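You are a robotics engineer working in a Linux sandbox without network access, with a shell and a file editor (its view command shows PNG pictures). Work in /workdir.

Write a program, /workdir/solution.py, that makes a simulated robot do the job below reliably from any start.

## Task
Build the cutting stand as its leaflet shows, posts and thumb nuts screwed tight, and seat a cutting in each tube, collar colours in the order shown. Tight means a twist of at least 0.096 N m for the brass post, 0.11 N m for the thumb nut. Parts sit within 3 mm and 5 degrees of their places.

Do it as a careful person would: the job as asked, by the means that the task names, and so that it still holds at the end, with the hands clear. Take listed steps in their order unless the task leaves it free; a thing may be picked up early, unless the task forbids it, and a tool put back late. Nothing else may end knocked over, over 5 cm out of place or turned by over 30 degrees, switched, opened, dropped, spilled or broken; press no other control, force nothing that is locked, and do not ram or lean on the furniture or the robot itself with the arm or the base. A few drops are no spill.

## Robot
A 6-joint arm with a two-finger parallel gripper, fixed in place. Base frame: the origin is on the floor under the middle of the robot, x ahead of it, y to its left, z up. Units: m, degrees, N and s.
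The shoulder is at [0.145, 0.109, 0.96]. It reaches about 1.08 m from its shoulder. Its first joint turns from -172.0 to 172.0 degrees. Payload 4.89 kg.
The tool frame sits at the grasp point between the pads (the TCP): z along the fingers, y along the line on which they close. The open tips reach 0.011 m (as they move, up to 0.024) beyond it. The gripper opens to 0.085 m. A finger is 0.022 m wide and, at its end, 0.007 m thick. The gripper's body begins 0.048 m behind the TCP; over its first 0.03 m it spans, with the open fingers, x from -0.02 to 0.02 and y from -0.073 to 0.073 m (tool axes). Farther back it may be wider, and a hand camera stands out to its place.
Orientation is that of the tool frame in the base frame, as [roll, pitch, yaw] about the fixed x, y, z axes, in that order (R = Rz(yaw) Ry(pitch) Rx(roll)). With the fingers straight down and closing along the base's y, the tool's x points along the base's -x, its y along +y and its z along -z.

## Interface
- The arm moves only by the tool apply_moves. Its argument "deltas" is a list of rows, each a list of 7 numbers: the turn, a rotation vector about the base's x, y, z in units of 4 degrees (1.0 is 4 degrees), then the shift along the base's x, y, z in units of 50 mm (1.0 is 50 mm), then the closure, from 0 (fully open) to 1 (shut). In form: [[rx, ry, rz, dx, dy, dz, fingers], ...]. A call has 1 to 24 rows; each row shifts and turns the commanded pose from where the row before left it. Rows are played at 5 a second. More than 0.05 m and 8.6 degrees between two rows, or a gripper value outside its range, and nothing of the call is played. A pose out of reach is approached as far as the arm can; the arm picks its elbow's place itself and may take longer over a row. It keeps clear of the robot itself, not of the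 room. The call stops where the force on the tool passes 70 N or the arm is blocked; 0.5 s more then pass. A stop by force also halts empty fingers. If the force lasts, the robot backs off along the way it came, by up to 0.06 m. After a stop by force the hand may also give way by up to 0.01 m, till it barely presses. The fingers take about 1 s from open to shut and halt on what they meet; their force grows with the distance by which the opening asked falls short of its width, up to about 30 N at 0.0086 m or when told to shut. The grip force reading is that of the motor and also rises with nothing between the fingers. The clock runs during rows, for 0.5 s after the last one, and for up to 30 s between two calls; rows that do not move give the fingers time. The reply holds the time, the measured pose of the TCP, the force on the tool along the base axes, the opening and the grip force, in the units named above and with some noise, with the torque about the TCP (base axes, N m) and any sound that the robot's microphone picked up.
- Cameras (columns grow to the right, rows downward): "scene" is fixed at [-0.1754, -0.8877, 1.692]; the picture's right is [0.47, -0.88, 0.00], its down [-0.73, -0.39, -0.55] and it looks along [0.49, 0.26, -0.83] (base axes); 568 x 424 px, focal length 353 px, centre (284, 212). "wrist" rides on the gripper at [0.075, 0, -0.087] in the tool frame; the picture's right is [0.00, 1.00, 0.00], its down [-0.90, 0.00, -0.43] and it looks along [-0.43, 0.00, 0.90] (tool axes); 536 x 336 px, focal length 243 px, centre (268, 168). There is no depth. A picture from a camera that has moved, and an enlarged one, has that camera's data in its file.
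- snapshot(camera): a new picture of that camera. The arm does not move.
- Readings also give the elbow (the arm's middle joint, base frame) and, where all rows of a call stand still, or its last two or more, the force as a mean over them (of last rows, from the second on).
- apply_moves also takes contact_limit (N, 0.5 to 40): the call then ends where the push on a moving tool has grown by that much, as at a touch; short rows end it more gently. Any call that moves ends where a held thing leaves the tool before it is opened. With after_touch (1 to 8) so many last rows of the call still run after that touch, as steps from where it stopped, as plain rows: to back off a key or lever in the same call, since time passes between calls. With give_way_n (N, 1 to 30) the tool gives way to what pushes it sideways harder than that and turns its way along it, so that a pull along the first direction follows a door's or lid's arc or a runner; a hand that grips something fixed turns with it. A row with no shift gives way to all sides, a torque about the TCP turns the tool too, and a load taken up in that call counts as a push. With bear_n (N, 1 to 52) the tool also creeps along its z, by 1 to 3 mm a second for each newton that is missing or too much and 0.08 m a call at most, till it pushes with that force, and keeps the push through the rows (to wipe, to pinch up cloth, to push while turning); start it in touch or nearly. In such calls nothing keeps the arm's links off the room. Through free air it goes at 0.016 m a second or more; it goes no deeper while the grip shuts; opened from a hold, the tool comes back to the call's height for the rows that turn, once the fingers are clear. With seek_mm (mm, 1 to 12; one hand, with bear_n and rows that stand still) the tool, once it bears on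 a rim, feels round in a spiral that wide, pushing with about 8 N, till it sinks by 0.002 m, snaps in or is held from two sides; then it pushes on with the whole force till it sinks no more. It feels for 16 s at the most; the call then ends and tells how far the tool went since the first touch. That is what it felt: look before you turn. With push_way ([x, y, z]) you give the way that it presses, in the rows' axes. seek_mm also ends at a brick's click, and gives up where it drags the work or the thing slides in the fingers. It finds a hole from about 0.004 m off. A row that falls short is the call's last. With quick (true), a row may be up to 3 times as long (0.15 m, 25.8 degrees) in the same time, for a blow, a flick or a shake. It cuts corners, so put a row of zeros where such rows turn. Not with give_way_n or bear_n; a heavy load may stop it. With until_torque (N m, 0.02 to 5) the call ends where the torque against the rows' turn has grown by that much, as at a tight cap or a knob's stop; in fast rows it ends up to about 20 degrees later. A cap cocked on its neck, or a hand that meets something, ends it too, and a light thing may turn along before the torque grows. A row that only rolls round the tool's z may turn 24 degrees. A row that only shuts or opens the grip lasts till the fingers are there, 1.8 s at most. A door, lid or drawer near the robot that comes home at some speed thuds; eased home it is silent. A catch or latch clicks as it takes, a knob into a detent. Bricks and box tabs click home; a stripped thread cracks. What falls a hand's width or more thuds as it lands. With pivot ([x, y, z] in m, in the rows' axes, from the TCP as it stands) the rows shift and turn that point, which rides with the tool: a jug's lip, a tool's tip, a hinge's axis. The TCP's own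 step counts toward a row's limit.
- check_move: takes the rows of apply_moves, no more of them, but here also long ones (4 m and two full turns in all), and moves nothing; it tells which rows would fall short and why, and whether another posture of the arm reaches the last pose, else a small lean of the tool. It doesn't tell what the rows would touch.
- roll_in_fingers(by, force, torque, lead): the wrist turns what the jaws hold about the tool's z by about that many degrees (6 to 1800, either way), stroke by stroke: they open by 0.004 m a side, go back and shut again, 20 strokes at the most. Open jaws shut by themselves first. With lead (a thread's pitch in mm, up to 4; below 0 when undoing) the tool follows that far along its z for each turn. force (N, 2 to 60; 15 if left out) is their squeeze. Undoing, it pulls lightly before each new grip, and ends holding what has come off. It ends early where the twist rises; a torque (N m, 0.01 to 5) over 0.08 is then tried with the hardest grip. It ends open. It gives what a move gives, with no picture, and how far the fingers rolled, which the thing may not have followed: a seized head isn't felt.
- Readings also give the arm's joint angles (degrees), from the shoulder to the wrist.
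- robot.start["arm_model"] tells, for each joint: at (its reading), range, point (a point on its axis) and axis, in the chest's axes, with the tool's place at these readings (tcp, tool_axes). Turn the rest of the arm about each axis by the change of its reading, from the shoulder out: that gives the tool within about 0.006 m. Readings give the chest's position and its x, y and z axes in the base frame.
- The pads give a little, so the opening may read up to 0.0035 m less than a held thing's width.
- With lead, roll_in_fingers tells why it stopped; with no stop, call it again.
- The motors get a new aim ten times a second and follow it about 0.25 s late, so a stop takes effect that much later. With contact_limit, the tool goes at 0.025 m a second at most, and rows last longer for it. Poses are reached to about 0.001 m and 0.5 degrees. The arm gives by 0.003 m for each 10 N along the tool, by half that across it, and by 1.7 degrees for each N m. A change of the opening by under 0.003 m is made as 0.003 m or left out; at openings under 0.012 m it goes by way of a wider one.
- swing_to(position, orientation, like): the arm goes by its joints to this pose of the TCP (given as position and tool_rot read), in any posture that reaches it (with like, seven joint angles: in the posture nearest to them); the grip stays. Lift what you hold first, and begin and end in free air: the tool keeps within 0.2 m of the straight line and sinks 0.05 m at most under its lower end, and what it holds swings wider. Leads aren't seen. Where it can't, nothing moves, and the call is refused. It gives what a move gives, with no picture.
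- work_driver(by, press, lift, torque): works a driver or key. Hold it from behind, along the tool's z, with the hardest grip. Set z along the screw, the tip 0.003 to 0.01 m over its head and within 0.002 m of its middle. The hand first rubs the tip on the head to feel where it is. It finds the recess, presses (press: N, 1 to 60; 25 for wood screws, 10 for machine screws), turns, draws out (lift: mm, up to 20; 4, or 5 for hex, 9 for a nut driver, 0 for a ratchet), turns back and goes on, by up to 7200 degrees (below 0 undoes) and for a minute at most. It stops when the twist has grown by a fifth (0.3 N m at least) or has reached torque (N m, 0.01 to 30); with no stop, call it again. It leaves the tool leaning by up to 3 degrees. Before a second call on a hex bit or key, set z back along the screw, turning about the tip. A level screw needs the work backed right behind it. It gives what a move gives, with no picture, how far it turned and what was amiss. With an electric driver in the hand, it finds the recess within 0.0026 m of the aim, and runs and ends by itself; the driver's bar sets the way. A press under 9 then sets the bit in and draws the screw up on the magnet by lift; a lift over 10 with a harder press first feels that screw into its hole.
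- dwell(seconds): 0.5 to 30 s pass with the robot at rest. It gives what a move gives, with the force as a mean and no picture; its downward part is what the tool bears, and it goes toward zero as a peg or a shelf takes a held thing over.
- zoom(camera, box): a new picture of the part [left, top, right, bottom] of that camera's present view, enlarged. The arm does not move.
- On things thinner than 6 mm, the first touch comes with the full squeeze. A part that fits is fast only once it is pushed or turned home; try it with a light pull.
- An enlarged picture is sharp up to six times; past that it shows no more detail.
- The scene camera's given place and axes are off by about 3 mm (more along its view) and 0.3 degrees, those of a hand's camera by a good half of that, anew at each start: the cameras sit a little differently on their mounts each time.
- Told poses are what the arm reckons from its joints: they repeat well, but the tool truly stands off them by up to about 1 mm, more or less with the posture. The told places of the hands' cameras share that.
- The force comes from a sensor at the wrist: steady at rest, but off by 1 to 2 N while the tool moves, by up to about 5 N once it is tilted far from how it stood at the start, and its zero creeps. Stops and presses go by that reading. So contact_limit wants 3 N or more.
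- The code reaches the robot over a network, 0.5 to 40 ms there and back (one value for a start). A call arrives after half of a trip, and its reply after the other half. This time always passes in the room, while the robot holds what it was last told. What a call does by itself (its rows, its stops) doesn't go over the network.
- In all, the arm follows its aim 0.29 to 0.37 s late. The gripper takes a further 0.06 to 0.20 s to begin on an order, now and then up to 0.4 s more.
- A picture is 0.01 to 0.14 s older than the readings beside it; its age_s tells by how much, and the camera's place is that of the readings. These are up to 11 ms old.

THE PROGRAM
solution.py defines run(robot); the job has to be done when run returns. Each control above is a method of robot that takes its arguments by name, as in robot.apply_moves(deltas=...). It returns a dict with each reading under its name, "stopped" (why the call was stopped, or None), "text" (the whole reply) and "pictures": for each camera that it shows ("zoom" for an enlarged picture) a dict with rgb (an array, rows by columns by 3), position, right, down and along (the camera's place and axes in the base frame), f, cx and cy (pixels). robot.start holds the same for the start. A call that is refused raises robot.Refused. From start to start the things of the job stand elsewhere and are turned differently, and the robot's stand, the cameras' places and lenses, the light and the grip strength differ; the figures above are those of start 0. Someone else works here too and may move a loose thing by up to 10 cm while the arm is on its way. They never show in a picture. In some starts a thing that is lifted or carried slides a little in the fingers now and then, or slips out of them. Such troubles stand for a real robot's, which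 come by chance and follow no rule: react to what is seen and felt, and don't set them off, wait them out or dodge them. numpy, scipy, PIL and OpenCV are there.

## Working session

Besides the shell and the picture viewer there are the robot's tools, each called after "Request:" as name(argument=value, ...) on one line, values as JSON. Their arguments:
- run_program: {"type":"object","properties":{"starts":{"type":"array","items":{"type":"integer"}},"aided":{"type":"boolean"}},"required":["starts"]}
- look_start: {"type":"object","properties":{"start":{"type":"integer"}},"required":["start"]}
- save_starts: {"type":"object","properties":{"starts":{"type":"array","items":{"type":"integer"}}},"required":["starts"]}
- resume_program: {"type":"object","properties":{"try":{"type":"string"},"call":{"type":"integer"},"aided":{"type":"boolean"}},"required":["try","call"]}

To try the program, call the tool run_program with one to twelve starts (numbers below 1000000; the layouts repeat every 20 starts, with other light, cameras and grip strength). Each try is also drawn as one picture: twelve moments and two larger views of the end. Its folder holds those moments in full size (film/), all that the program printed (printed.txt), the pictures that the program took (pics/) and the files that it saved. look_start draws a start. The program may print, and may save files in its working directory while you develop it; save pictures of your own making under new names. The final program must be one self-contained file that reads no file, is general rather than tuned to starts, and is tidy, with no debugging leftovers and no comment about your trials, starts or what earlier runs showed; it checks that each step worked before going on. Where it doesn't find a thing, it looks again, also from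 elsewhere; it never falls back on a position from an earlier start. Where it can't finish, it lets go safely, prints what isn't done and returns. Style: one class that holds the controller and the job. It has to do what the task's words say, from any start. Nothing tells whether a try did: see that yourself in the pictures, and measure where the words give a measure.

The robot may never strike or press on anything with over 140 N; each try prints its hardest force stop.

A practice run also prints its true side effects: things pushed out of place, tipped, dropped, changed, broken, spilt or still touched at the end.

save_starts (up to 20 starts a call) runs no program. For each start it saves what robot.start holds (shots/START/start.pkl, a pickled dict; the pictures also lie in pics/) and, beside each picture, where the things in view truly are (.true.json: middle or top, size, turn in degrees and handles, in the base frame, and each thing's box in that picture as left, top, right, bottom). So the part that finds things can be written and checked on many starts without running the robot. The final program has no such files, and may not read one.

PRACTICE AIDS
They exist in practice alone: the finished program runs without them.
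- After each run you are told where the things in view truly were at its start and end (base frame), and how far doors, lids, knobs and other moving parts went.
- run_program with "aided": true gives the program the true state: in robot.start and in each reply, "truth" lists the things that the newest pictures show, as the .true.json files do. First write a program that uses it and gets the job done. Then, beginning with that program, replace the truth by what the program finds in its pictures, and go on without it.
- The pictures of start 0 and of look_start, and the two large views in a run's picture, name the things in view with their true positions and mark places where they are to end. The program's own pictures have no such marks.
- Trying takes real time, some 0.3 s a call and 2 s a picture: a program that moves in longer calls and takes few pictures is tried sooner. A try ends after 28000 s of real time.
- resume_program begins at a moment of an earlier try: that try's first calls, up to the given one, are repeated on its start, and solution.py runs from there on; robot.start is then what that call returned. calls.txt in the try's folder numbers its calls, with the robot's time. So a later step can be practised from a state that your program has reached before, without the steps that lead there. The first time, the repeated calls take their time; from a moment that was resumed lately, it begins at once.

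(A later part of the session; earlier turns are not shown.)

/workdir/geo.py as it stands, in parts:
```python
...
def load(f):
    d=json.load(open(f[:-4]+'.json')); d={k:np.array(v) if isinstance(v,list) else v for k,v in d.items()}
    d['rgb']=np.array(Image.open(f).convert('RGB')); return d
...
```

View /workdir/view/a.png

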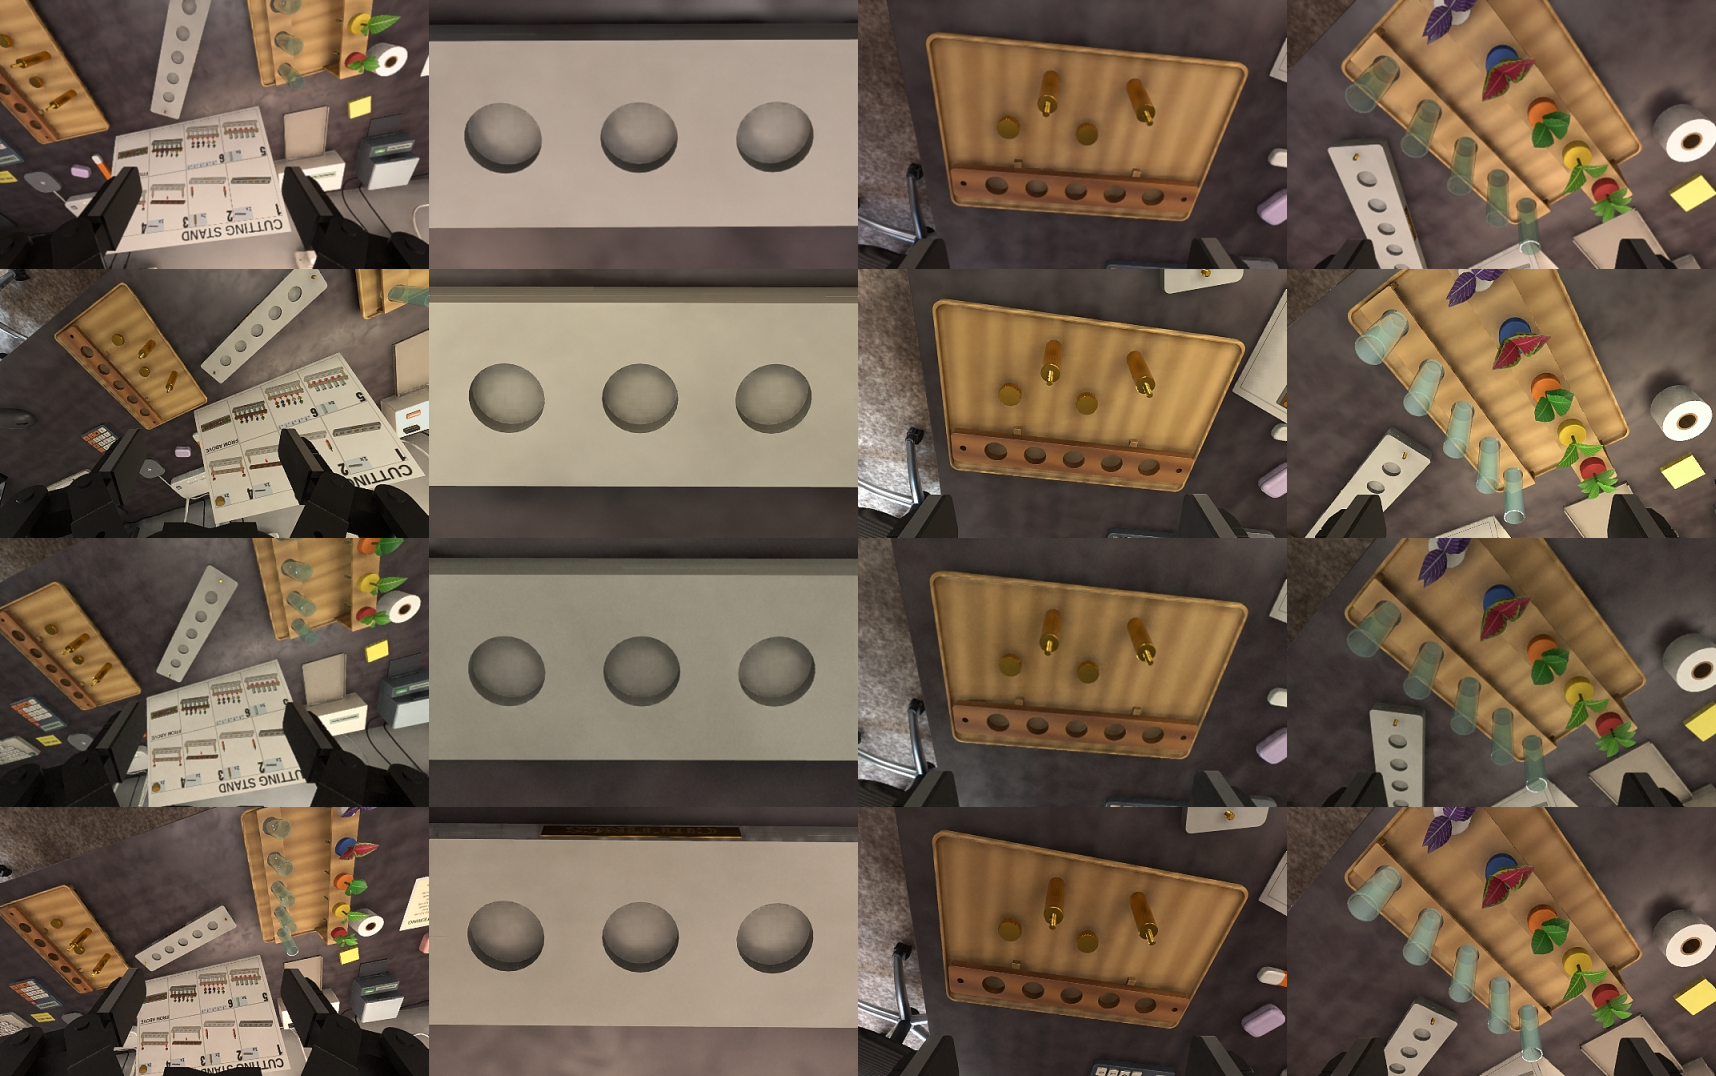

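```bash
cd /workdir && ls && cat lib0.py && cat geo.py && cat data.py && cat e6.py
```

```text
data.py
e1.py
e2.py
e3.py
e4.py
e5.py
e6.py
geo.py
lib0.py
m1.py
m2.py
mont.py
montage.py
pics
reach.py
runs
shots
solution.py
start0
view
import numpy as np, pickle, time
from scipy.spatial.transform import Rotation as Ro
CAM=np.array([0.075,0,-0.087]); ALONG=np.array([-0.4308,0,0.9024])
def down(psi,tilt=0.0):
    return (Ro.from_euler('z',psi,degrees=True)*Ro.from_euler('y',tilt,degrees=True)).as_matrix()@np.diag([-1.,1,-1])
def posture(p,R):
    B=np.array([0.06,0,0.96]);W=p-0.242*R[:,2]-B
    q1=np.arctan2(W[1],W[0])-np.arcsin(0.134/np.hypot(W[0],W[1]))
    lat=np.array([-np.sin(q1),np.cos(q1),0]);a5=np.cross(R[:,2],lat);a5/=np.linalg.norm(a5)
    C=W-0.1*a5-0.134*lat
    q7=np.degrees(np.arctan2(R[:,2]@np.cross(a5,-R[:,0]),a5@-R[:,0]))
    return np.linalg.norm(C),np.degrees(q1),q7
class Arm:
    def __init__(s,robot):
        s.r=robot; s.last=robot.start; s.g=0.0; s.sync()
    def sync(s):
        s.p=np.array(s.last['position']); s.R=Ro.from_euler('xyz',s.last['tool_rot'],degrees=True).as_matrix()
    def call(s,name,**kw):
        s.last=getattr(s.r,name)(**kw); s.sync(); return s.last
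    def go(s,p=None,R=None,g=None,step=0.045,hold=0,**kw):
        p=s.p if p is None else np.array(p,float); R=s.R if R is None else R
        if g is not None: s.g=g
        st,q1,q7=posture(p,R)
        if st>0.815 or abs(q7)>172: print('UNREACH',p,st,q7); return None
        _,q10,q70=posture(s.p,s.R)
        if abs((q1-q7)-(q10-q70))>150:
            mid=(q1-q7+q10-q70)/2
            s.go((s.p+p)/2,down(mid),step=step)
        rv=np.degrees(Ro.from_matrix(R@s.R.T).as_rotvec()); d=p-s.p
        n=max(1,int(np.ceil(max(np.linalg.norm(d)/step,np.linalg.norm(rv)/8))))
        rows=[list(rv/n/4)+list(d/n/0.05)+[s.g]]*n+[[0]*6+[s.g]]*hold
        for i in range(0,len(rows),24):
            s.last=s.r.apply_moves(deltas=[[float(v) for v in r] for r in rows[i:i+24]],**kw)
            if s.last['stopped'] or 'out of reach' in s.last['text']:
                s.sync(); return s.last
        s.p=p;s.R=R
        return s.last
    def show(s,tag=''):
        l=s.last
        std=('stopped','text','time','position','tool_rot','ft_force','torque','grip_width','finger_force','joint angles','elbow',"joints allow a turn about the tool's z of",'chest position','chest axes','truth','pictures')
        print(tag,'t',l['time'],'cmd',np.round(s.p,4),'pos',l['position'],l['tool_rot'],'F',l['ft_force'],'T',l['torque'],'w',l['grip_width'],l['finger_force'],'j7',l['joint angles'][-1],l['stopped'],{k:v for k,v in l.items() if k not in std})
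    def zoom_at(s,P,half,cam='wrist'):
        if cam=='wrist':
            R=Ro.from_euler('xyz',s.last['tool_rot'],degrees=True).as_matrix()
            pic=dict(position=np.array(s.last['position'])+R@CAM,along=R@ALONG,right=R[:,1],down=R@np.array([-0.9024,0,-0.4308]),f=243.1,cx=268,cy=168);H,W=336,536
        else: pic=s.r.snapshot(camera='scene')['pictures']['scene'];H,W=424,568
        d=np.array(P)-pic['position']; z=d@pic['along']
        u=pic['cx']+pic['f']*(d@pic['right'])/z; v=pic['cy']+pic['f']*(d@pic['down'])/z
        hv=min(half*pic['f']/z,H/2); hu=hv*W/H
        u=np.clip(u,hu,W-hu);v=np.clip(v,hv,H-hv)
        r=s.r.zoom(camera=cam,box=[float(u-hu),float(v-hv),float(u+hu),float(v+hv)])
        s.truth=r.get('truth')
        return r['pictures']['zoom']
    def look(s,P,dist,psi,tilt=0,up=10):
        R=down(psi,tilt); al=R@Ro.from_euler('y',-up,degrees=True).as_matrix().T@ALONG
        c=np.array(P)-dist*al
        return s.go(c-R@CAM,R)
import numpy as np, cv2, json, glob
from PIL import Image
from scipy.optimize import least_squares
from scipy.spatial.transform import Rotation as Ro
Z=np.array([0,0,1.])
def load(f):
    d=json.load(open(f[:-4]+'.json')); d={k:np.array(v) if isinstance(v,list) else v for k,v in d.items()}
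    d['rgb']=np.array(Image.open(f).convert('RGB')); return d
class View:
    def __init__(s,pic,fix=None):
        s.rgb=pic['rgb']; s.img=cv2.GaussianBlur(np.sqrt(s.rgb.astype(np.float32)+4),(0,0),0.8)
        A=np.array([pic['right'],pic['down'],pic['along']]); u,_,vt=np.linalg.svd(A)
        s.A0=u@vt; s.p0=np.array(pic['position']); s.f=pic['f']; s.c=np.array([pic['cx'],pic['cy']])-0.5
        s.set(np.zeros(6) if fix is None else fix)
    def set(s,fix):
        s.p=s.p0+s.A0.T@fix[:3]; s.A=Ro.from_rotvec(fix[3:]).as_matrix()@s.A0
    def project(s,P):
        q=(np.asarray(P)-s.p)@s.A.T
        return s.c+s.f*q[...,:2]/np.maximum(q[...,2:],1e-3)
    def ray(s,uv):
        uv=np.asarray(uv,float);q=np.concatenate([(uv-s.c)/s.f,np.ones(uv.shape[:-1]+(1,))],-1);return q@s.A
    def hit(s,uv,z):
        r=s.ray(uv);return s.p+r*((z-s.p[2])/r[...,2])[...,None]
    def sample(s,uv,img=None):
        uv=uv.astype(np.float32);return cv2.remap(s.img if img is None else img,uv[...,0],uv[...,1],cv2.INTER_LINEAR,borderMode=cv2.BORDER_REPLICATE)
    def inside(s,uv,m=3):
        h,w=s.rgb.shape[:2];return (uv[...,0]>m)&(uv[...,0]<w-1-m)&(uv[...,1]>m)&(uv[...,1]<h-1-m)
def circle(c,r,n=36,a0=0,a1=360,ax=Z):
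    a=np.radians(a0+(np.arange(n)+0.5)*(a1-a0)/n)
    e1=np.array([1.,0,0])-ax*ax[0];e1/=np.linalg.norm(e1);e2=np.cross(ax,e1)
    u=np.cos(a)[:,None]*e1+np.sin(a)[:,None]*e2
    return c+r*u,np.cross(ax,u)
def line(a,b,n):
    t=((np.arange(n)+0.5)/n)[:,None];d=b-a
    return a+t*d,np.tile(d/np.linalg.norm(d),(n,1))
def sides(v,a,b,r,n):
    ax=(b-a)/np.linalg.norm(b-a);d=v.p-a;d=d-ax*(d@ax);L=np.linalg.norm(d);d/=L;w=np.cross(ax,d)
    c=min(r/L,0.99);sn=np.sqrt(1-c*c)
    return join(line(a+r*(c*d+sn*w),b+r*(c*d+sn*w),n),line(b+r*(c*d-sn*w),a+r*(c*d-sn*w),n))
def facing(v,c):
    d=v.p-c;return np.degrees(np.arctan2(d[1],d[0]))
def join(*parts): return np.vstack([p[0] for p in parts]),np.vstack([p[1] for p in parts])
def search(v,P,T,reach):
    uv=v.project(P);t=v.project(P+1e-4*T)-uv;t/=np.linalg.norm(t,axis=1,keepdims=True)+1e-12
    n=np.c_[t[:,1],-t[:,0]]
    px=reach*v.f/np.mean(np.linalg.norm(P-v.p,axis=1));px=max(px,2.0)
    k=np.arange(-np.ceil(px)-1,np.ceil(px)+1.01,0.5)
    g=uv[:,None]+k[None,:,None]*n[:,None]
    prof=sum(v.sample(g+o*t[:,None]) for o in (-1.5,0,1.5))/3
    e=np.linalg.norm(prof[:,2:]-prof[:,:-2],axis=2);k=k[1:-1]
    w=e*np.exp(-0.5*(k/px)**2)
    pk=np.zeros_like(e,bool);pk[:,1:-1]=(e[:,1:-1]>=e[:,2:])&(e[:,1:-1]>e[:,:-2])
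    i=np.clip(np.argmax(w*pk,1),1,len(k)-2);r=np.arange(len(P))
    a,b,c=e[r,i-1],e[r,i],e[r,i+1]
    off=k[i]+0.25*np.clip((a-c)/np.minimum(a-2*b+c,-1e-6),-2,2)
    ok=v.inside(uv)&pk[r,i]&(b>0.12)
    return uv+off[:,None]*n,n,ok*np.minimum(b/0.5,1),v.inside(uv)
def fit(views,model,x0,sig,reaches=(0.004,0.002,0.001,0.0006),pre=None):
    x=np.array(x0,float);x0=x.copy();sig=np.array(sig,float)
    for reach in reaches:
        if pre:pre(x)
        S=[search(v,*model(x,v),reach) for v in views]
        def res(y):
            y=x0+y*sig
            if pre:pre(y)
            return np.concatenate([((v.project(model(y,v)[0])-q)*n).sum(1)*w for v,(q,n,w,_) in zip(views,S)]+[(y-x0)/sig*0.5])
        o=least_squares(res,(x-x0)/sig,loss='cauchy',f_scale=max(0.5,reach*600),diff_step=None,max_nfev=15)
        x=x0+o.x*sig
    r=o.fun[:-len(x)];w=np.concatenate([s[2] for s in S])
    if pre:pre(x)
    return x,np.median(np.abs(r[w>0]/w[w>0])),np.mean(w>0)
def draw(v,P,scale=1,col=(0,255,0)):
    im=cv2.resize(v.rgb,None,fx=scale,fy=scale,interpolation=cv2.INTER_CUBIC)
    for u in v.project(P):
        if np.all(np.abs(u)<5000):cv2.circle(im,tuple(int(a) for a in ((u+0.5)*scale-0.5)*16),12,col,-1,cv2.LINE_AA,4)
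    return im
def grid(ims,n,out):
    h=max(i.shape[0] for i in ims);w=max(i.shape[1] for i in ims)
    M=np.zeros((h*((len(ims)+n-1)//n),w*n,3),np.uint8)
    for k,i in enumerate(ims):M[k//n*h:k//n*h+i.shape[0],k%n*w:k%n*w+i.shape[1]]=i
    Image.fromarray(M).save(out)
import pickle,glob,json,numpy as np
def sets(pat='runs/010_*'):
    for d in sorted(glob.glob(pat)):
        s=int(d.split('start')[-1]); T=json.load(open(f'shots/{s%20}/pics/000_scene.true.json'))['things']
        yield s,pickle.load(open(d+'/views.pkl','rb')),T
def where(T,n): return [np.array(t['centre']) for t in T if n in t['name']]
import sys,json
def run(robot):
    sys.stdout=open('log.txt','w',buffering=1)
    a=Arm(robot); Z=np.array([0,0,1.])
    th=robot.start['truth']
    g=lambda n:[np.array(t['centre']) for t in th if n in t['name']]
    base=g('stand base')[0]; posts=g('post'); nuts=g('nut'); rail=g('rail')[0]; tubes=g('glass'); cuts=g('cutting')
    sc=robot.start['pictures']['scene'];F=sc['position']+sc['along']*(0.75-sc['position'][2])/sc['along'][2]
    az=lambda P:np.degrees(np.arctan2(P[1],P[0]-0.06))
    out=[]
    def keep(tag,pic): out.append((tag,pic,a.truth,dict(w=a.last['grip_width'],p=a.last['position'],r=a.last['tool_rot'])))
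    def view(tag,P,dist,h,slant,half,zmin=0.96):
        for extra in range(0,60,4):
            sl=slant+extra; lean=max(0,sl-17) if extra or sl>25 else 0
            R=down(h,-lean);los=np.array([np.sin(np.radians(sl))*np.cos(np.radians(h)),np.sin(np.radians(sl))*np.sin(np.radians(h)),-np.cos(np.radians(sl))])
            p=P-dist*los-R@CAM
            if posture(p,R)[0]<0.805 and abs(posture(p,R)[2])<168 and p[2]>zmin:break
        else:
            print('no view',tag);return
        a.go(p,R);a.show(tag)
        keep(tag,a.zoom_at(P,half))
    a.go([a.p[0],a.p[1],max(a.p[2],1.08)])
    print('F',F)
    for d in (0,-25,25):
        h=az(F)+d;P=np.array([0.06+0.78*np.cos(np.radians(h)),0.78*np.sin(np.radians(h)),0.76])
        view('over',P,0.52,h,26,1,1.08)
    Pb=base+Z*0.005
    yaw=[t['yaw'] for t in th if 'base' in t['name']][0]
    for dh,sl in ((0,30),(-90,8),(90,8),(150,5),(-150,5)):
        view('base',Pb,0.33,az(base)+dh,sl,0.17,0.98)
    for s in (-1,1):
        h=(yaw+s*90-az(base)+180)%360-180+az(base)
        view('plate',Pb,0.33,h,24,0.05,0.98)
    c=np.mean(posts+nuts+[rail],0)*[1,1,0]+Z*0.8
    for dh in (-40,40): view('rtray',c,0.37,az(c)+dh,28,0.15)
    c=np.mean(tubes+cuts,0)*[1,1,0]+Z*0.83
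    for dh in (-40,40): view('ctray',c,0.37,az(c)+dh,28,0.15)
    pickle.dump(out,open('views.pkl','wb'))
```

```bash
cd /workdir; cat m1.py; cat m2.py; cat reach.py | head -80
```

```text
from geo import *
np.set_printoptions(precision=5,suppress=True,linewidth=160)
V={int(f.split('/')[-1][:3]):View(load(f)) for f in sorted(glob.glob('runs/006_start16/pics/*zoom.png'))}
def slab(x,L,W,pitch,r,m=0.008):
    c=x[:3];e=np.array([np.cos(x[3]),np.sin(x[3]),0]);n=np.cross(Z,e)
    return join(*[circle(c+k*pitch*e,r,24) for k in range(-2,3)],*[line(c+s*W/2*n-(L/2-m)*e,c+s*W/2*n+(L/2-m)*e,40) for s in(-1,1)],*[line(c+s*L/2*e-(W/2-m)*n,c+s*L/2*e+(W/2-m)*n,14) for s in(-1,1)])
vs=[V[k] for k in (3,6,10,14,18,20)]
def pre(x):
    for v in vs:v.set(x[8:14])
mod=lambda x,v:slab(x,*x[4:8])
x,r,f=fit(vs,mod,[0.426,-0.545,0.772,np.radians(-133),0.31,0.075,0.049,0.0145]+[0]*6,[.003,.003,.003,.02,.0002,.003,.003,.003]+[.002]*3+[.003]*3,(0.005,0.004,0.002,0.001,0.001,0.0006),pre)
print('base',x,r,f,np.degrees(x[3]));fix=x[8:14];B=x.copy()
for v in V.values():v.set(fix)
ims=[draw(v,mod(x,v)[0]) for v in (vs[0],vs[4])]
e=np.array([np.cos(x[3]),np.sin(x[3]),0])
def stud(x,v):
    return join(*[join(sides(v,B[:3]+s*x[0]*e+Z*0.001,B[:3]+s*x[0]*e+Z*0.009,x[1],10),circle(B[:3]+s*x[0]*e,x[1],8,facing(v,B[:3]+s*x[0]*e)-70,facing(v,B[:3]+s*x[0]*e)+70),circle(B[:3]+s*x[0]*e+Z*x[2],x[3],16)) for s in (-1,1)])
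x,r,f=fit(vs[4:],stud,[0.14,0.003,0.012,0.002],[.003]*4,(0.002,0.001,0.0005,0.0003));print('stud',x,r,f)
ims[1]=draw(vs[4],stud(x,vs[4])[0])
def well(x,v): 
    return join(*[circle(B[:3]+s*2*B[6]*e-Z*x[0],B[7],20,facing(v,B[:3]+s*2*B[6]*e)+120,facing(v,B[:3]+s*2*B[6]*e)+240) for s in(-1,1)])
x,r,f=fit(vs[4:],well,[0.007],[.003],(0.0015,0.001,0.0005,0.0003));print('well',x,r,f)
ims.append(draw(vs[5],well(x,vs[5])[0]))
def rail(x,v):
    e=np.array([np.cos(x[3]),np.sin(x[3]),0])
    return join(slab(x,*x[4:8]),*[circle(x[:3]+s*x[8]*e,x[9],24) for s in(-1,1)])
vs=[V[k] for k in (38,40,42)]
x,r,f=fit(vs,rail,[0.124,-0.767,0.794,np.radians(-45),0.31,0.044,0.05,0.0148,0.14,0.0035],[.003,.003,.003,.02,.001,.003,.003,.003,.003,.001],(0.003,0.002,0.001,0.001,0.0006));print('rail',x,r,f)
ims.append(draw(vs[2],rail(x,vs[2])[0]))
def post(x,v):
    c=np.array([x[0],x[1],0]);fa=facing(v,c)
    return join(sides(v,c+Z*x[2],c+Z*x[3],x[4],30),circle(c+Z*x[2],x[4],14,fa-70,fa+70),circle(c+Z*x[3],x[4],30,fa-150,fa+150),sides(v,c+Z*(x[3]+0.002),c+Z*(x[5]-.002),x[6],10),circle(c+Z*x[5],x[6]*0.7,8,fa+120,fa+240))
vs=[V[k] for k in (28,33)]
x,r,f=fit(vs,post,[0.191,-0.643,0.774,0.845,0.009,0.865,0.003],[.003]*7,(0.003,0.002,0.001,0.001,0.0006));print('post',x,r,f)
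ims+=[draw(v,post(x,v)[0]) for v in vs]
def nut(x,v):
    c=np.array([x[0],x[1],0]);fa=facing(v,c)
    return join(circle(c+Z*x[2],x[3],20,fa+90,fa+270),circle(c+Z*x[2],x[6],20,fa-70,fa+70),circle(c+Z*x[4],x[5],20,fa-70,fa+70))
vs=[V[k] for k in (31,35)]
x,r,f=fit(vs,nut,[0.119,-0.652,0.79,0.012,0.779,0.013,0.012],[.003]*7,(0.002,0.001,0.001,0.0006));print('nut',x,r,f)
ims+=[draw(v,nut(x,v)[0]) for v in vs]
def tube(x,v):
    c=np.array([x[0],x[1],0]);fa=facing(v,c)
    return join(sides(v,c+Z*0.81,c+Z*x[2],x[3],30),circle(c+Z*x[2],x[3],30),circle(c+Z*x[4],x[5],20,fa-110,fa+110))
vs=[V[k] for k in (48,52)]
x,r,f=fit(vs,tube,[0.467,-0.248,0.879,0.0135,0.805,0.015],[.003]*6,(0.002,0.001,0.001,0.0006));print('tube',x,r,f)
ims+=[draw(v,tube(x,v)[0]) for v in vs]
def col(x,v):
    c=np.array([x[0],x[1],0]);fa=facing(v,c)
    return join(sides(v,c+Z*x[2],c+Z*x[3],x[4],8),circle(c+Z*x[2],x[4],30,fa-90,fa+90),circle(c+Z*x[3],x[4],30,fa+90,fa+270))
vs=[V[k] for k in (55,59,63)]
x,r,f=fit(vs,col,[0.546,-0.17,0.849,0.863,0.015],[.003]*5,(0.002,0.001,0.001,0.0006));print('collar',x,r,f)
ims+=[draw(v,col(x,v)[0]) for v in vs[:2]]
grid(ims,3,'view/a.png')
from geo import *
np.set_printoptions(precision=5,suppress=True,linewidth=160)
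fix=np.array([0.00114,-0.00014,-0.00102,-0.00009,0.00291,-0.00166])
V={int(f.split('/')[-1][:3]):View(load(f),fix) for f in sorted(glob.glob('runs/006_start16/pics/*.png')) if 'scene' not in f}
v=V[24]
uv=np.array([[428,56],[80,57],[71,308],[437,309.]])
def corners(x):
    e=np.array([np.cos(x[3]),np.sin(x[3]),0]);b=np.cross(Z,e);u=Z*np.cos(x[4])+b*np.sin(x[4]);c=x[:3]
    return np.array([c-e*x[5]/2,c+e*x[5]/2,c+e*x[5]/2+u*x[6],c-e*x[5]/2+u*x[6]]),e,u
o=least_squares(lambda x:np.r_[(v.project(corners(x)[0])-uv).ravel(),(x[2]-0.7505)*1e4],[0.53,-0.68,0.75,-2.35,0.4,0.42,0.3]);print(o.x,o.cost)
def mod(x,v):
    C=corners(x)[0];return join(*[line(C[i],C[(i+1)%4],40) for i in range(4)])
x,r,f=fit([V[k] for k in (24,3,6,10,14,68)],mod,o.x,[.01,.01,.003,.03,.03,.01,.01],(0.004,0.002,0.001));print(x,r,f,np.degrees(x[3:5]))
C,e,u=corners(x)
ims=[]
for k in (24,25):
    a,b=np.meshgrid(np.arange(-0.22,0.22,0.0005),np.arange(0.31,-0.01,-0.0005))
    im=V[k].sample(V[k].project(x[:3]+a[...,None]*e+b[...,None]*u),V[k].rgb)
    ims.append(im)
a,b=np.meshgrid(np.arange(-0.11,0.11,0.000125),np.arange(0.11,0.03,-0.000125))
im=V[25].sample(V[25].project(x[:3]+a[...,None]*e+b[...,None]*u),V[25].rgb)
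Image.fromarray(np.vstack([np.hstack(ims),im[:,:1760]])).save('view/a.png')
from lib0 import *
import json
for s in range(20):
    t=json.load(open(f'shots/{s}/pics/000_scene.true.json'))['things']
    g=lambda n:[x for x in t if n in x['name']]
    st=lambda c,z:round(posture(np.array([c[0],c[1],z]),down(-45))[0],3)
    b=g('stand base')[0];y=np.radians(b['yaw']);e=np.array([np.cos(y),np.sin(y),0])*0.138
    print(s,'studs',st(b['centre']+e,0.9),st(b['centre']-e,0.9),'mid.97',st(b['centre']+e*0.65,0.98),st(b['centre']-e*0.65,0.98),'posts',[st(x['centre'],0.87) for x in g('post')],'nuts',[st(x['centre'],0.83) for x in g('nut')],'rail',st(g('rail')[0]['centre'],0.84),'tube',max(st(x['centre'],0.94) for x in g('glass')),'cut',max(st(x['centre'],0.96) for x in g('cutting')),b['yaw'])
```

```bash
cd /workdir && python3 -c "
import json
T=json.load(open('shots/0/pics/000_scene.true.json'))
print(T.keys())
for t in T['things']: print(t)
" && python3 reach.py && cat e5.py | head -80
```

```text
dict_keys(['time_s', 'things'])
{'name': 'stand base', 'centre': [0.382, -0.711, 0.767], 'size': [0.31, 0.075, 0.034], 'yaw': -134.0, 'tilt': 0, 'foot_top_z': [0.75, 0.784], 'box': [292, 181, 349, 271]}
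{'name': 'tube rail', 'centre': [0.074, -0.941, 0.788], 'size': [0.31, 0.044, 0.012], 'yaw': -45.0, 'tilt': 0, 'foot_top_z': [0.782, 0.794], 'box': [288, 323, 412, 378]}
{'name': 'glass tube', 'centre': [0.44, -0.412, 0.826], 'size': [0.027, 0.027, 0.105], 'yaw': -135.0, 'tilt': 0, 'foot_top_z': [0.774, 0.879], 'box': [239, 149, 250, 175]}
{'name': 'pothos cutting', 'centre': [0.65, -0.464, 0.844], 'size': [0.03, 0.051, 0.121], 'yaw': -45.0, 'tilt': 0, 'foot_top_z': [0.783, 0.904], 'box': [285, 106, 294, 138]}
{'name': 'glass tube', 'centre': [0.484, -0.455, 0.826], 'size': [0.027, 0.027, 0.105], 'yaw': -135.0, 'tilt': 0, 'foot_top_z': [0.774, 0.879], 'box': [258, 144, 268, 171]}
{'name': 'inch plant cutting', 'centre': [0.518, -0.333, 0.843], 'size': [0.03, 0.06, 0.12], 'yaw': -45.0, 'tilt': 0, 'foot_top_z': [0.783, 0.903], 'box': [232, 117, 241, 148]}
{'name': 'glass tube', 'centre': [0.528, -0.499, 0.826], 'size': [0.027, 0.027, 0.105], 'yaw': -135.0, 'tilt': 0, 'foot_top_z': [0.774, 0.879], 'box': [277, 140, 286, 167]}
{'name': 'mint cutting', 'centre': [0.694, -0.508, 0.839], 'size': [0.03, 0.046, 0.112], 'yaw': -45.0, 'tilt': 0, 'foot_top_z': [0.783, 0.895], 'box': [302, 106, 311, 134]}
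{'name': 'glass tube', 'centre': [0.572, -0.543, 0.826], 'size': [0.027, 0.027, 0.105], 'yaw': -135.0, 'tilt': 0, 'foot_top_z': [0.774, 0.879], 'box': [295, 136, 304, 162]}
{'name': 'coleus cutting', 'centre': [0.562, -0.377, 0.842], 'size': [0.03, 0.057, 0.118], 'yaw': -45.0, 'tilt': 0, 'foot_top_z': [0.783, 0.901], 'box': [250, 114, 259, 144]}
{'name': 'glass tube', 'centre': [0.616, -0.586, 0.826], 'size': [0.027, 0.027, 0.105], 'yaw': -135.0, 'tilt': 0, 'foot_top_z': [0.774, 0.879], 'box': [312, 132, 322, 159]}
{'name': 'pilea cutting', 'centre': [0.608, -0.419, 0.84], 'size': [0.03, 0.041, 0.114], 'yaw': -45.0, 'tilt': 0, 'foot_top_z': [0.783, 0.897], 'box': [268, 112, 277, 141]}
{'name': 'brass post', 'centre': [0.141, -0.817, 0.819], 'size': [0.018, 0.018, 0.091], 'yaw': -135.0, 'tilt': 0, 'foot_top_z': [0.774, 0.865], 'box': [313, 291, 322, 308]}
{'name': 'brass post', 'centre': [0.205, -0.881, 0.819], 'size': [0.018, 0.018, 0.091], 'yaw': -135.0, 'tilt': 0, 'foot_top_z': [0.774, 0.865], 'box': [345, 281, 356, 298]}
{'name': 'thumb nut', 'centre': [0.069, -0.826, 0.782], 'size': [0.026, 0.026, 0.016], 'yaw': -135.0, 'tilt': 0, 'foot_top_z': [0.774, 0.79], 'box': [302, 323, 313, 335]}
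{'name': 'thumb nut', 'centre': [0.133, -0.889, 0.782], 'size': [0.026, 0.026, 0.016], 'yaw': -135.0, 'tilt': 0, 'foot_top_z': [0.774, 0.79], 'box': [336, 314, 346, 324]}
0 studs 0.753 0.654 mid.97 0.754 0.692 posts [np.float64(0.726), np.float64(0.797)] nuts [np.float64(0.724), np.float64(0.79)] rail 0.84 tube 0.731 cut 0.742 -134.0
1 studs 0.781 0.513 mid.97 0.758 0.591 posts [np.float64(0.662), np.float64(0.733)] nuts [np.float64(0.656), np.float64(0.724)] rail 0.773 tube 0.674 cut 0.69 -64.0
2 studs 0.798 0.649 mid.97 0.79 0.696 posts [np.float64(0.693), np.float64(0.763)] nuts [np.float64(0.691), np.float64(0.756)] rail 0.808 tube 0.672 cut 0.675 -123.0
3 studs 0.45 0.711 mid.97 0.53 0.691 posts [np.float64(0.656), np.float64(0.723)] nuts [np.float64(0.657), np.float64(0.72)] rail 0.773 tube 0.622 cut 0.63 102.0
4 studs 0.742 0.665 mid.97 0.747 0.698 posts [np.float64(0.701), np.float64(0.776)] nuts [np.float64(0.693), np.float64(0.763)] rail 0.811 tube 0.735 cut 0.749 -136.0
5 studs 0.67 0.592 mid.97 0.677 0.627 posts [np.float64(0.69), np.float64(0.755)] nuts [np.float64(0.695), np.float64(0.755)] rail 0.812 tube 0.62 cut 0.619 -1.0
6 studs 0.729 0.655 mid.97 0.735 0.687 posts [np.float64(0.725), np.float64(0.793)] nuts [np.float64(0.728), np.float64(0.79)] rail 0.844 tube 0.681 cut 0.685 -145.0
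7 studs 0.702 0.657 mid.97 0.713 0.684 posts [np.float64(0.674), np.float64(0.75)] nuts [np.float64(0.662), np.float64(0.735)] rail 0.778 tube 0.732 cut 0.743 -139.0
8 studs 0.651 0.714 mid.97 0.682 0.721 posts [np.float64(0.693), np.float64(0.763)] nuts [np.float64(0.691), np.float64(0.756)] rail 0.808 tube 0.667 cut 0.68 -171.0
9 studs 0.708 0.643 mid.97 0.716 0.675 posts [np.float64(0.674), np.float64(0.75)] nuts [np.float64(0.662), np.float64(0.735)] rail 0.778 tube 0.736 cut 0.76 -136.0
10 studs 0.679 0.518 mid.97 0.673 0.572 posts [np.float64(0.614), np.float64(0.684)] nuts [np.float64(0.613), np.float64(0.677)] rail 0.73 tube 0.618 cut 0.638 -118.0
11 studs 0.652 0.602 mid.97 0.663 0.632 posts [np.float64(0.605), np.float64(0.682)] nuts [np.float64(0.591), np.float64(0.665)] rail 0.708 tube 0.694 cut 0.724 -135.0
12 studs 0.68 0.614 mid.97 0.688 0.647 posts [np.float64(0.632), np.float64(0.707)] nuts [np.float64(0.623), np.float64(0.693)] rail 0.74 tube 0.676 cut 0.696 -136.0
13 studs 0.726 0.638 mid.97 0.729 0.673 posts [np.float64(0.698), np.float64(0.771)] nuts [np.float64(0.692), np.float64(0.761)] rail 0.809 tube 0.727 cut 0.735 -134.0
14 studs 0.753 0.617 mid.97 0.748 0.663 posts [np.float64(0.701), np.float64(0.776)] nuts [np.float64(0.693), np.float64(0.763)] rail 0.811 tube 0.727 cut 0.747 -3.0
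15 studs 0.789 0.546 mid.97 0.768 0.616 posts [np.float64(0.725), np.float64(0.793)] nuts [np.float64(0.728), np.float64(0.79)] rail 0.844 tube 0.665 cut 0.667 -95.0
16 studs 0.615 0.556 mid.97 0.627 0.589 posts [np.float64(0.563), np.float64(0.639)] nuts [np.float64(0.552), np.float64(0.624)] rail 0.669 tube 0.648 cut 0.678 -133.0
17 studs 0.562 0.505 mid.97 0.576 0.54 posts [np.float64(0.552), np.float64(0.621)] nuts [np.float64(0.55), np.float64(0.614)] rail 0.667 tube 0.595 cut 0.621 -140.0
18 studs 0.556 0.531 mid.97 0.575 0.559 posts [np.float64(0.553), np.float64(0.624)] nuts [np.float64(0.55), np.float64(0.616)] rail 0.666 tube 0.587 cut 0.612 -147.0
19 studs 0.874 0.707 mid.97 0.862 0.756 posts [np.float64(0.801), np.float64(0.872)] nuts [np.float64(0.797), np.float64(0.865)] rail 0.915 tube 0.759 cut 0.764 -119.0
import sys
def run(robot):
    sys.stdout=open('log.txt','w',buffering=1)
    a=Arm(robot); Z=np.array([0,0,1.])
    def tr(n): 
        print('   ',[(t['name'],t['centre'],t['yaw'],t['tilt']) for t in a.truth if n in t['name'] or 'base' in t['name']])
    def fine(p,R,n=4):
        a.go(p,R)
        for k in range(n):
            e=p-np.array(a.last['position'])
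            if np.linalg.norm(e[:2])<0.0004: break
            a.go(a.p+e*0.6)
    def twist(n,name):
        a.go(g=1.0,hold=3);a.show('grip')
        for k in range(n):
            a.go(None,Ro.from_euler('z',-1,degrees=True).as_matrix()@a.R,hold=3)
            a.zoom_at(a.p,0.03)
            print('  tw',k,a.last['tool_rot'][2],a.last['torque'],[(t['yaw'],t['centre'][2]) for t in a.truth if name in t['name']],a.last.get('sound'))
            if abs(a.last['torque'][2])>0.2:break
        a.go(g=0.5)
    twist(8,'post')
    a.go(a.p+Z*0.12)
    B=np.array([0.4272,-0.5452,0]);yaw=-132.6;y=np.radians(yaw);e=np.array([np.cos(y),np.sin(y),0]);u=np.array([1,-1,0])/2**.5
    P=np.array([0.12493,-0.76761,0]);R=down(-45)
    a.go(P+Z*0.95,R,g=0.25);fine(P+Z*0.802,R);a.show('at rail');a.go(g=1.0);a.show('grip');a.zoom_at(P+Z*0.79,0.2);tr('rail')
    a.go(a.p+Z*0.14);a.show('lift');a.zoom_at(a.p,0.2);tr('rail')
    R=down(yaw);a.go(B+Z*0.94,R);fine(B+Z*0.89,R);a.show('hover');a.zoom_at(a.p,0.2);tr('rail');a.zoom_at(B-e*0.141+Z*0.865,0.03);a.zoom_at(B+Z*0.86,0.17,'scene')
    a.go(a.p-Z*0.032,contact_limit=4,step=0.002);a.show('touch');a.zoom_at(a.p,0.2);tr('rail')
    if a.p[2]>0.866:
        a.call('apply_moves',deltas=[[0,0,0,0,0,0,1.0]]*3,bear_n=6,seek_mm=3);a.show('seek'); a.zoom_at(a.p,0.2);tr('rail')
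    a.go(g=0.3);a.go(a.p+Z*0.1);a.zoom_at(B+Z*0.85,0.2);tr('rail')
    for P,s in (([0.11985,-0.65224,0],1),([0.1835,-0.7158,0],-1)):
        P=np.array(P);S=B+s*0.141*e;R=down(-45)
        a.go(P+Z*0.95,R,g=0.5); fine(P+Z*0.802,R); a.show('at nut')
        a.go(g=1.0);a.show('grip'); a.zoom_at(P+Z*0.785,0.03); tr('nut')
        a.go(a.p+Z*0.14);a.show('lift')
        a.go(S+Z*0.94,R); fine(S+Z*0.897,R); a.show('hover'); a.zoom_at(S+Z*0.87,0.03); tr('nut')
        a.go(a.p-Z*0.016,contact_limit=4,step=0.002);a.show('touch'); tr('nut')
        a.call('apply_moves',deltas=[[0,0,0,0,0,0,1.0]]*3,bear_n=8,seek_mm=4);a.show('seek'); a.zoom_at(S+Z*0.865,0.025); tr('nut')
        for k in range(4):
            a.call('roll_in_fingers',by=1440,force=15,torque=0.16,lead=1.0);a.show('roll'); a.zoom_at(S+Z*0.865,0.025); tr('nut')
            if 'twist' in a.last['text']: break
        if s>0: twist(8,'nut')
        a.g=0.5
        a.go(a.p+Z*0.1)
    for k in (0,1,2):
        P=np.array([0.46857,-0.2485,0])+k*0.062*u;S=B+(k-2)*0.05*e;R=down(-45)
        a.go([a.p[0],a.p[1],1.0]);a.go(P+Z*1.0,R,g=0.45); fine(P+Z*0.891,R); a.show('at tube')
        a.go(g=1.0);a.show('grip'); a.zoom_at(P+Z*0.84,0.06); tr('glass')
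        a.go(a.p+Z*0.125);a.show('lift');R=down(yaw+90)
        a.go(S+Z*1.016,R); fine(S+Z*0.977,R); a.show('hover'); a.zoom_at(S+Z*0.9,0.06); tr('glass')
        a.go(a.p-Z*0.1,contact_limit=4,step=0.004);a.show('touch'); a.zoom_at(S+Z*0.85,0.06);tr('glass')
        if a.p[2]>0.89:
            a.call('apply_moves',deltas=[[0,0,0,0,0,0,1.0]]*3,bear_n=6,seek_mm=3);a.show('seek'); tr('glass')
        a.go(g=0.55);a.go(a.p+Z*0.1);a.zoom_at(S+Z*0.85,0.06);tr('glass')
    for k,j in ((0,1),(1,0),(2,2)):
        P=np.array([0.54631,-0.17078,0])+k*0.062*u;S=B+(j-2)*0.05*e;R=down(-135)
        a.go([a.p[0],a.p[1],1.0]);a.go(P+Z*1.0,R,g=0.47); fine(P+Z*0.875,R); a.show('at cut')
        a.go(g=1-0.0295/0.085);a.show('grip'); a.zoom_at(P+Z*0.86,0.06); tr('cutting')
        a.go(a.p+Z*0.12);a.show('lift');a.zoom_at(a.p-Z*0.03,0.06);R=down(yaw+90)
        a.go(S+Z*1.0,R); fine(S+Z*0.97,R); a.show('hover'); a.zoom_at(S+Z*0.91,0.06); tr('cutting'); a.zoom_at(S+Z*0.92,0.07,'scene')
        a.go(a.p-Z*0.08,contact_limit=4,step=0.004);a.show('touch'); a.zoom_at(S+Z*0.88,0.04);tr('cutting')
        a.go(g=0.55);a.go(a.p+Z*0.1);a.zoom_at(S+Z*0.87,0.06);tr('cutting')
    a.zoom_at(B+Z*0.85,0.15,'scene')
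    sys.stdout.flush()
```

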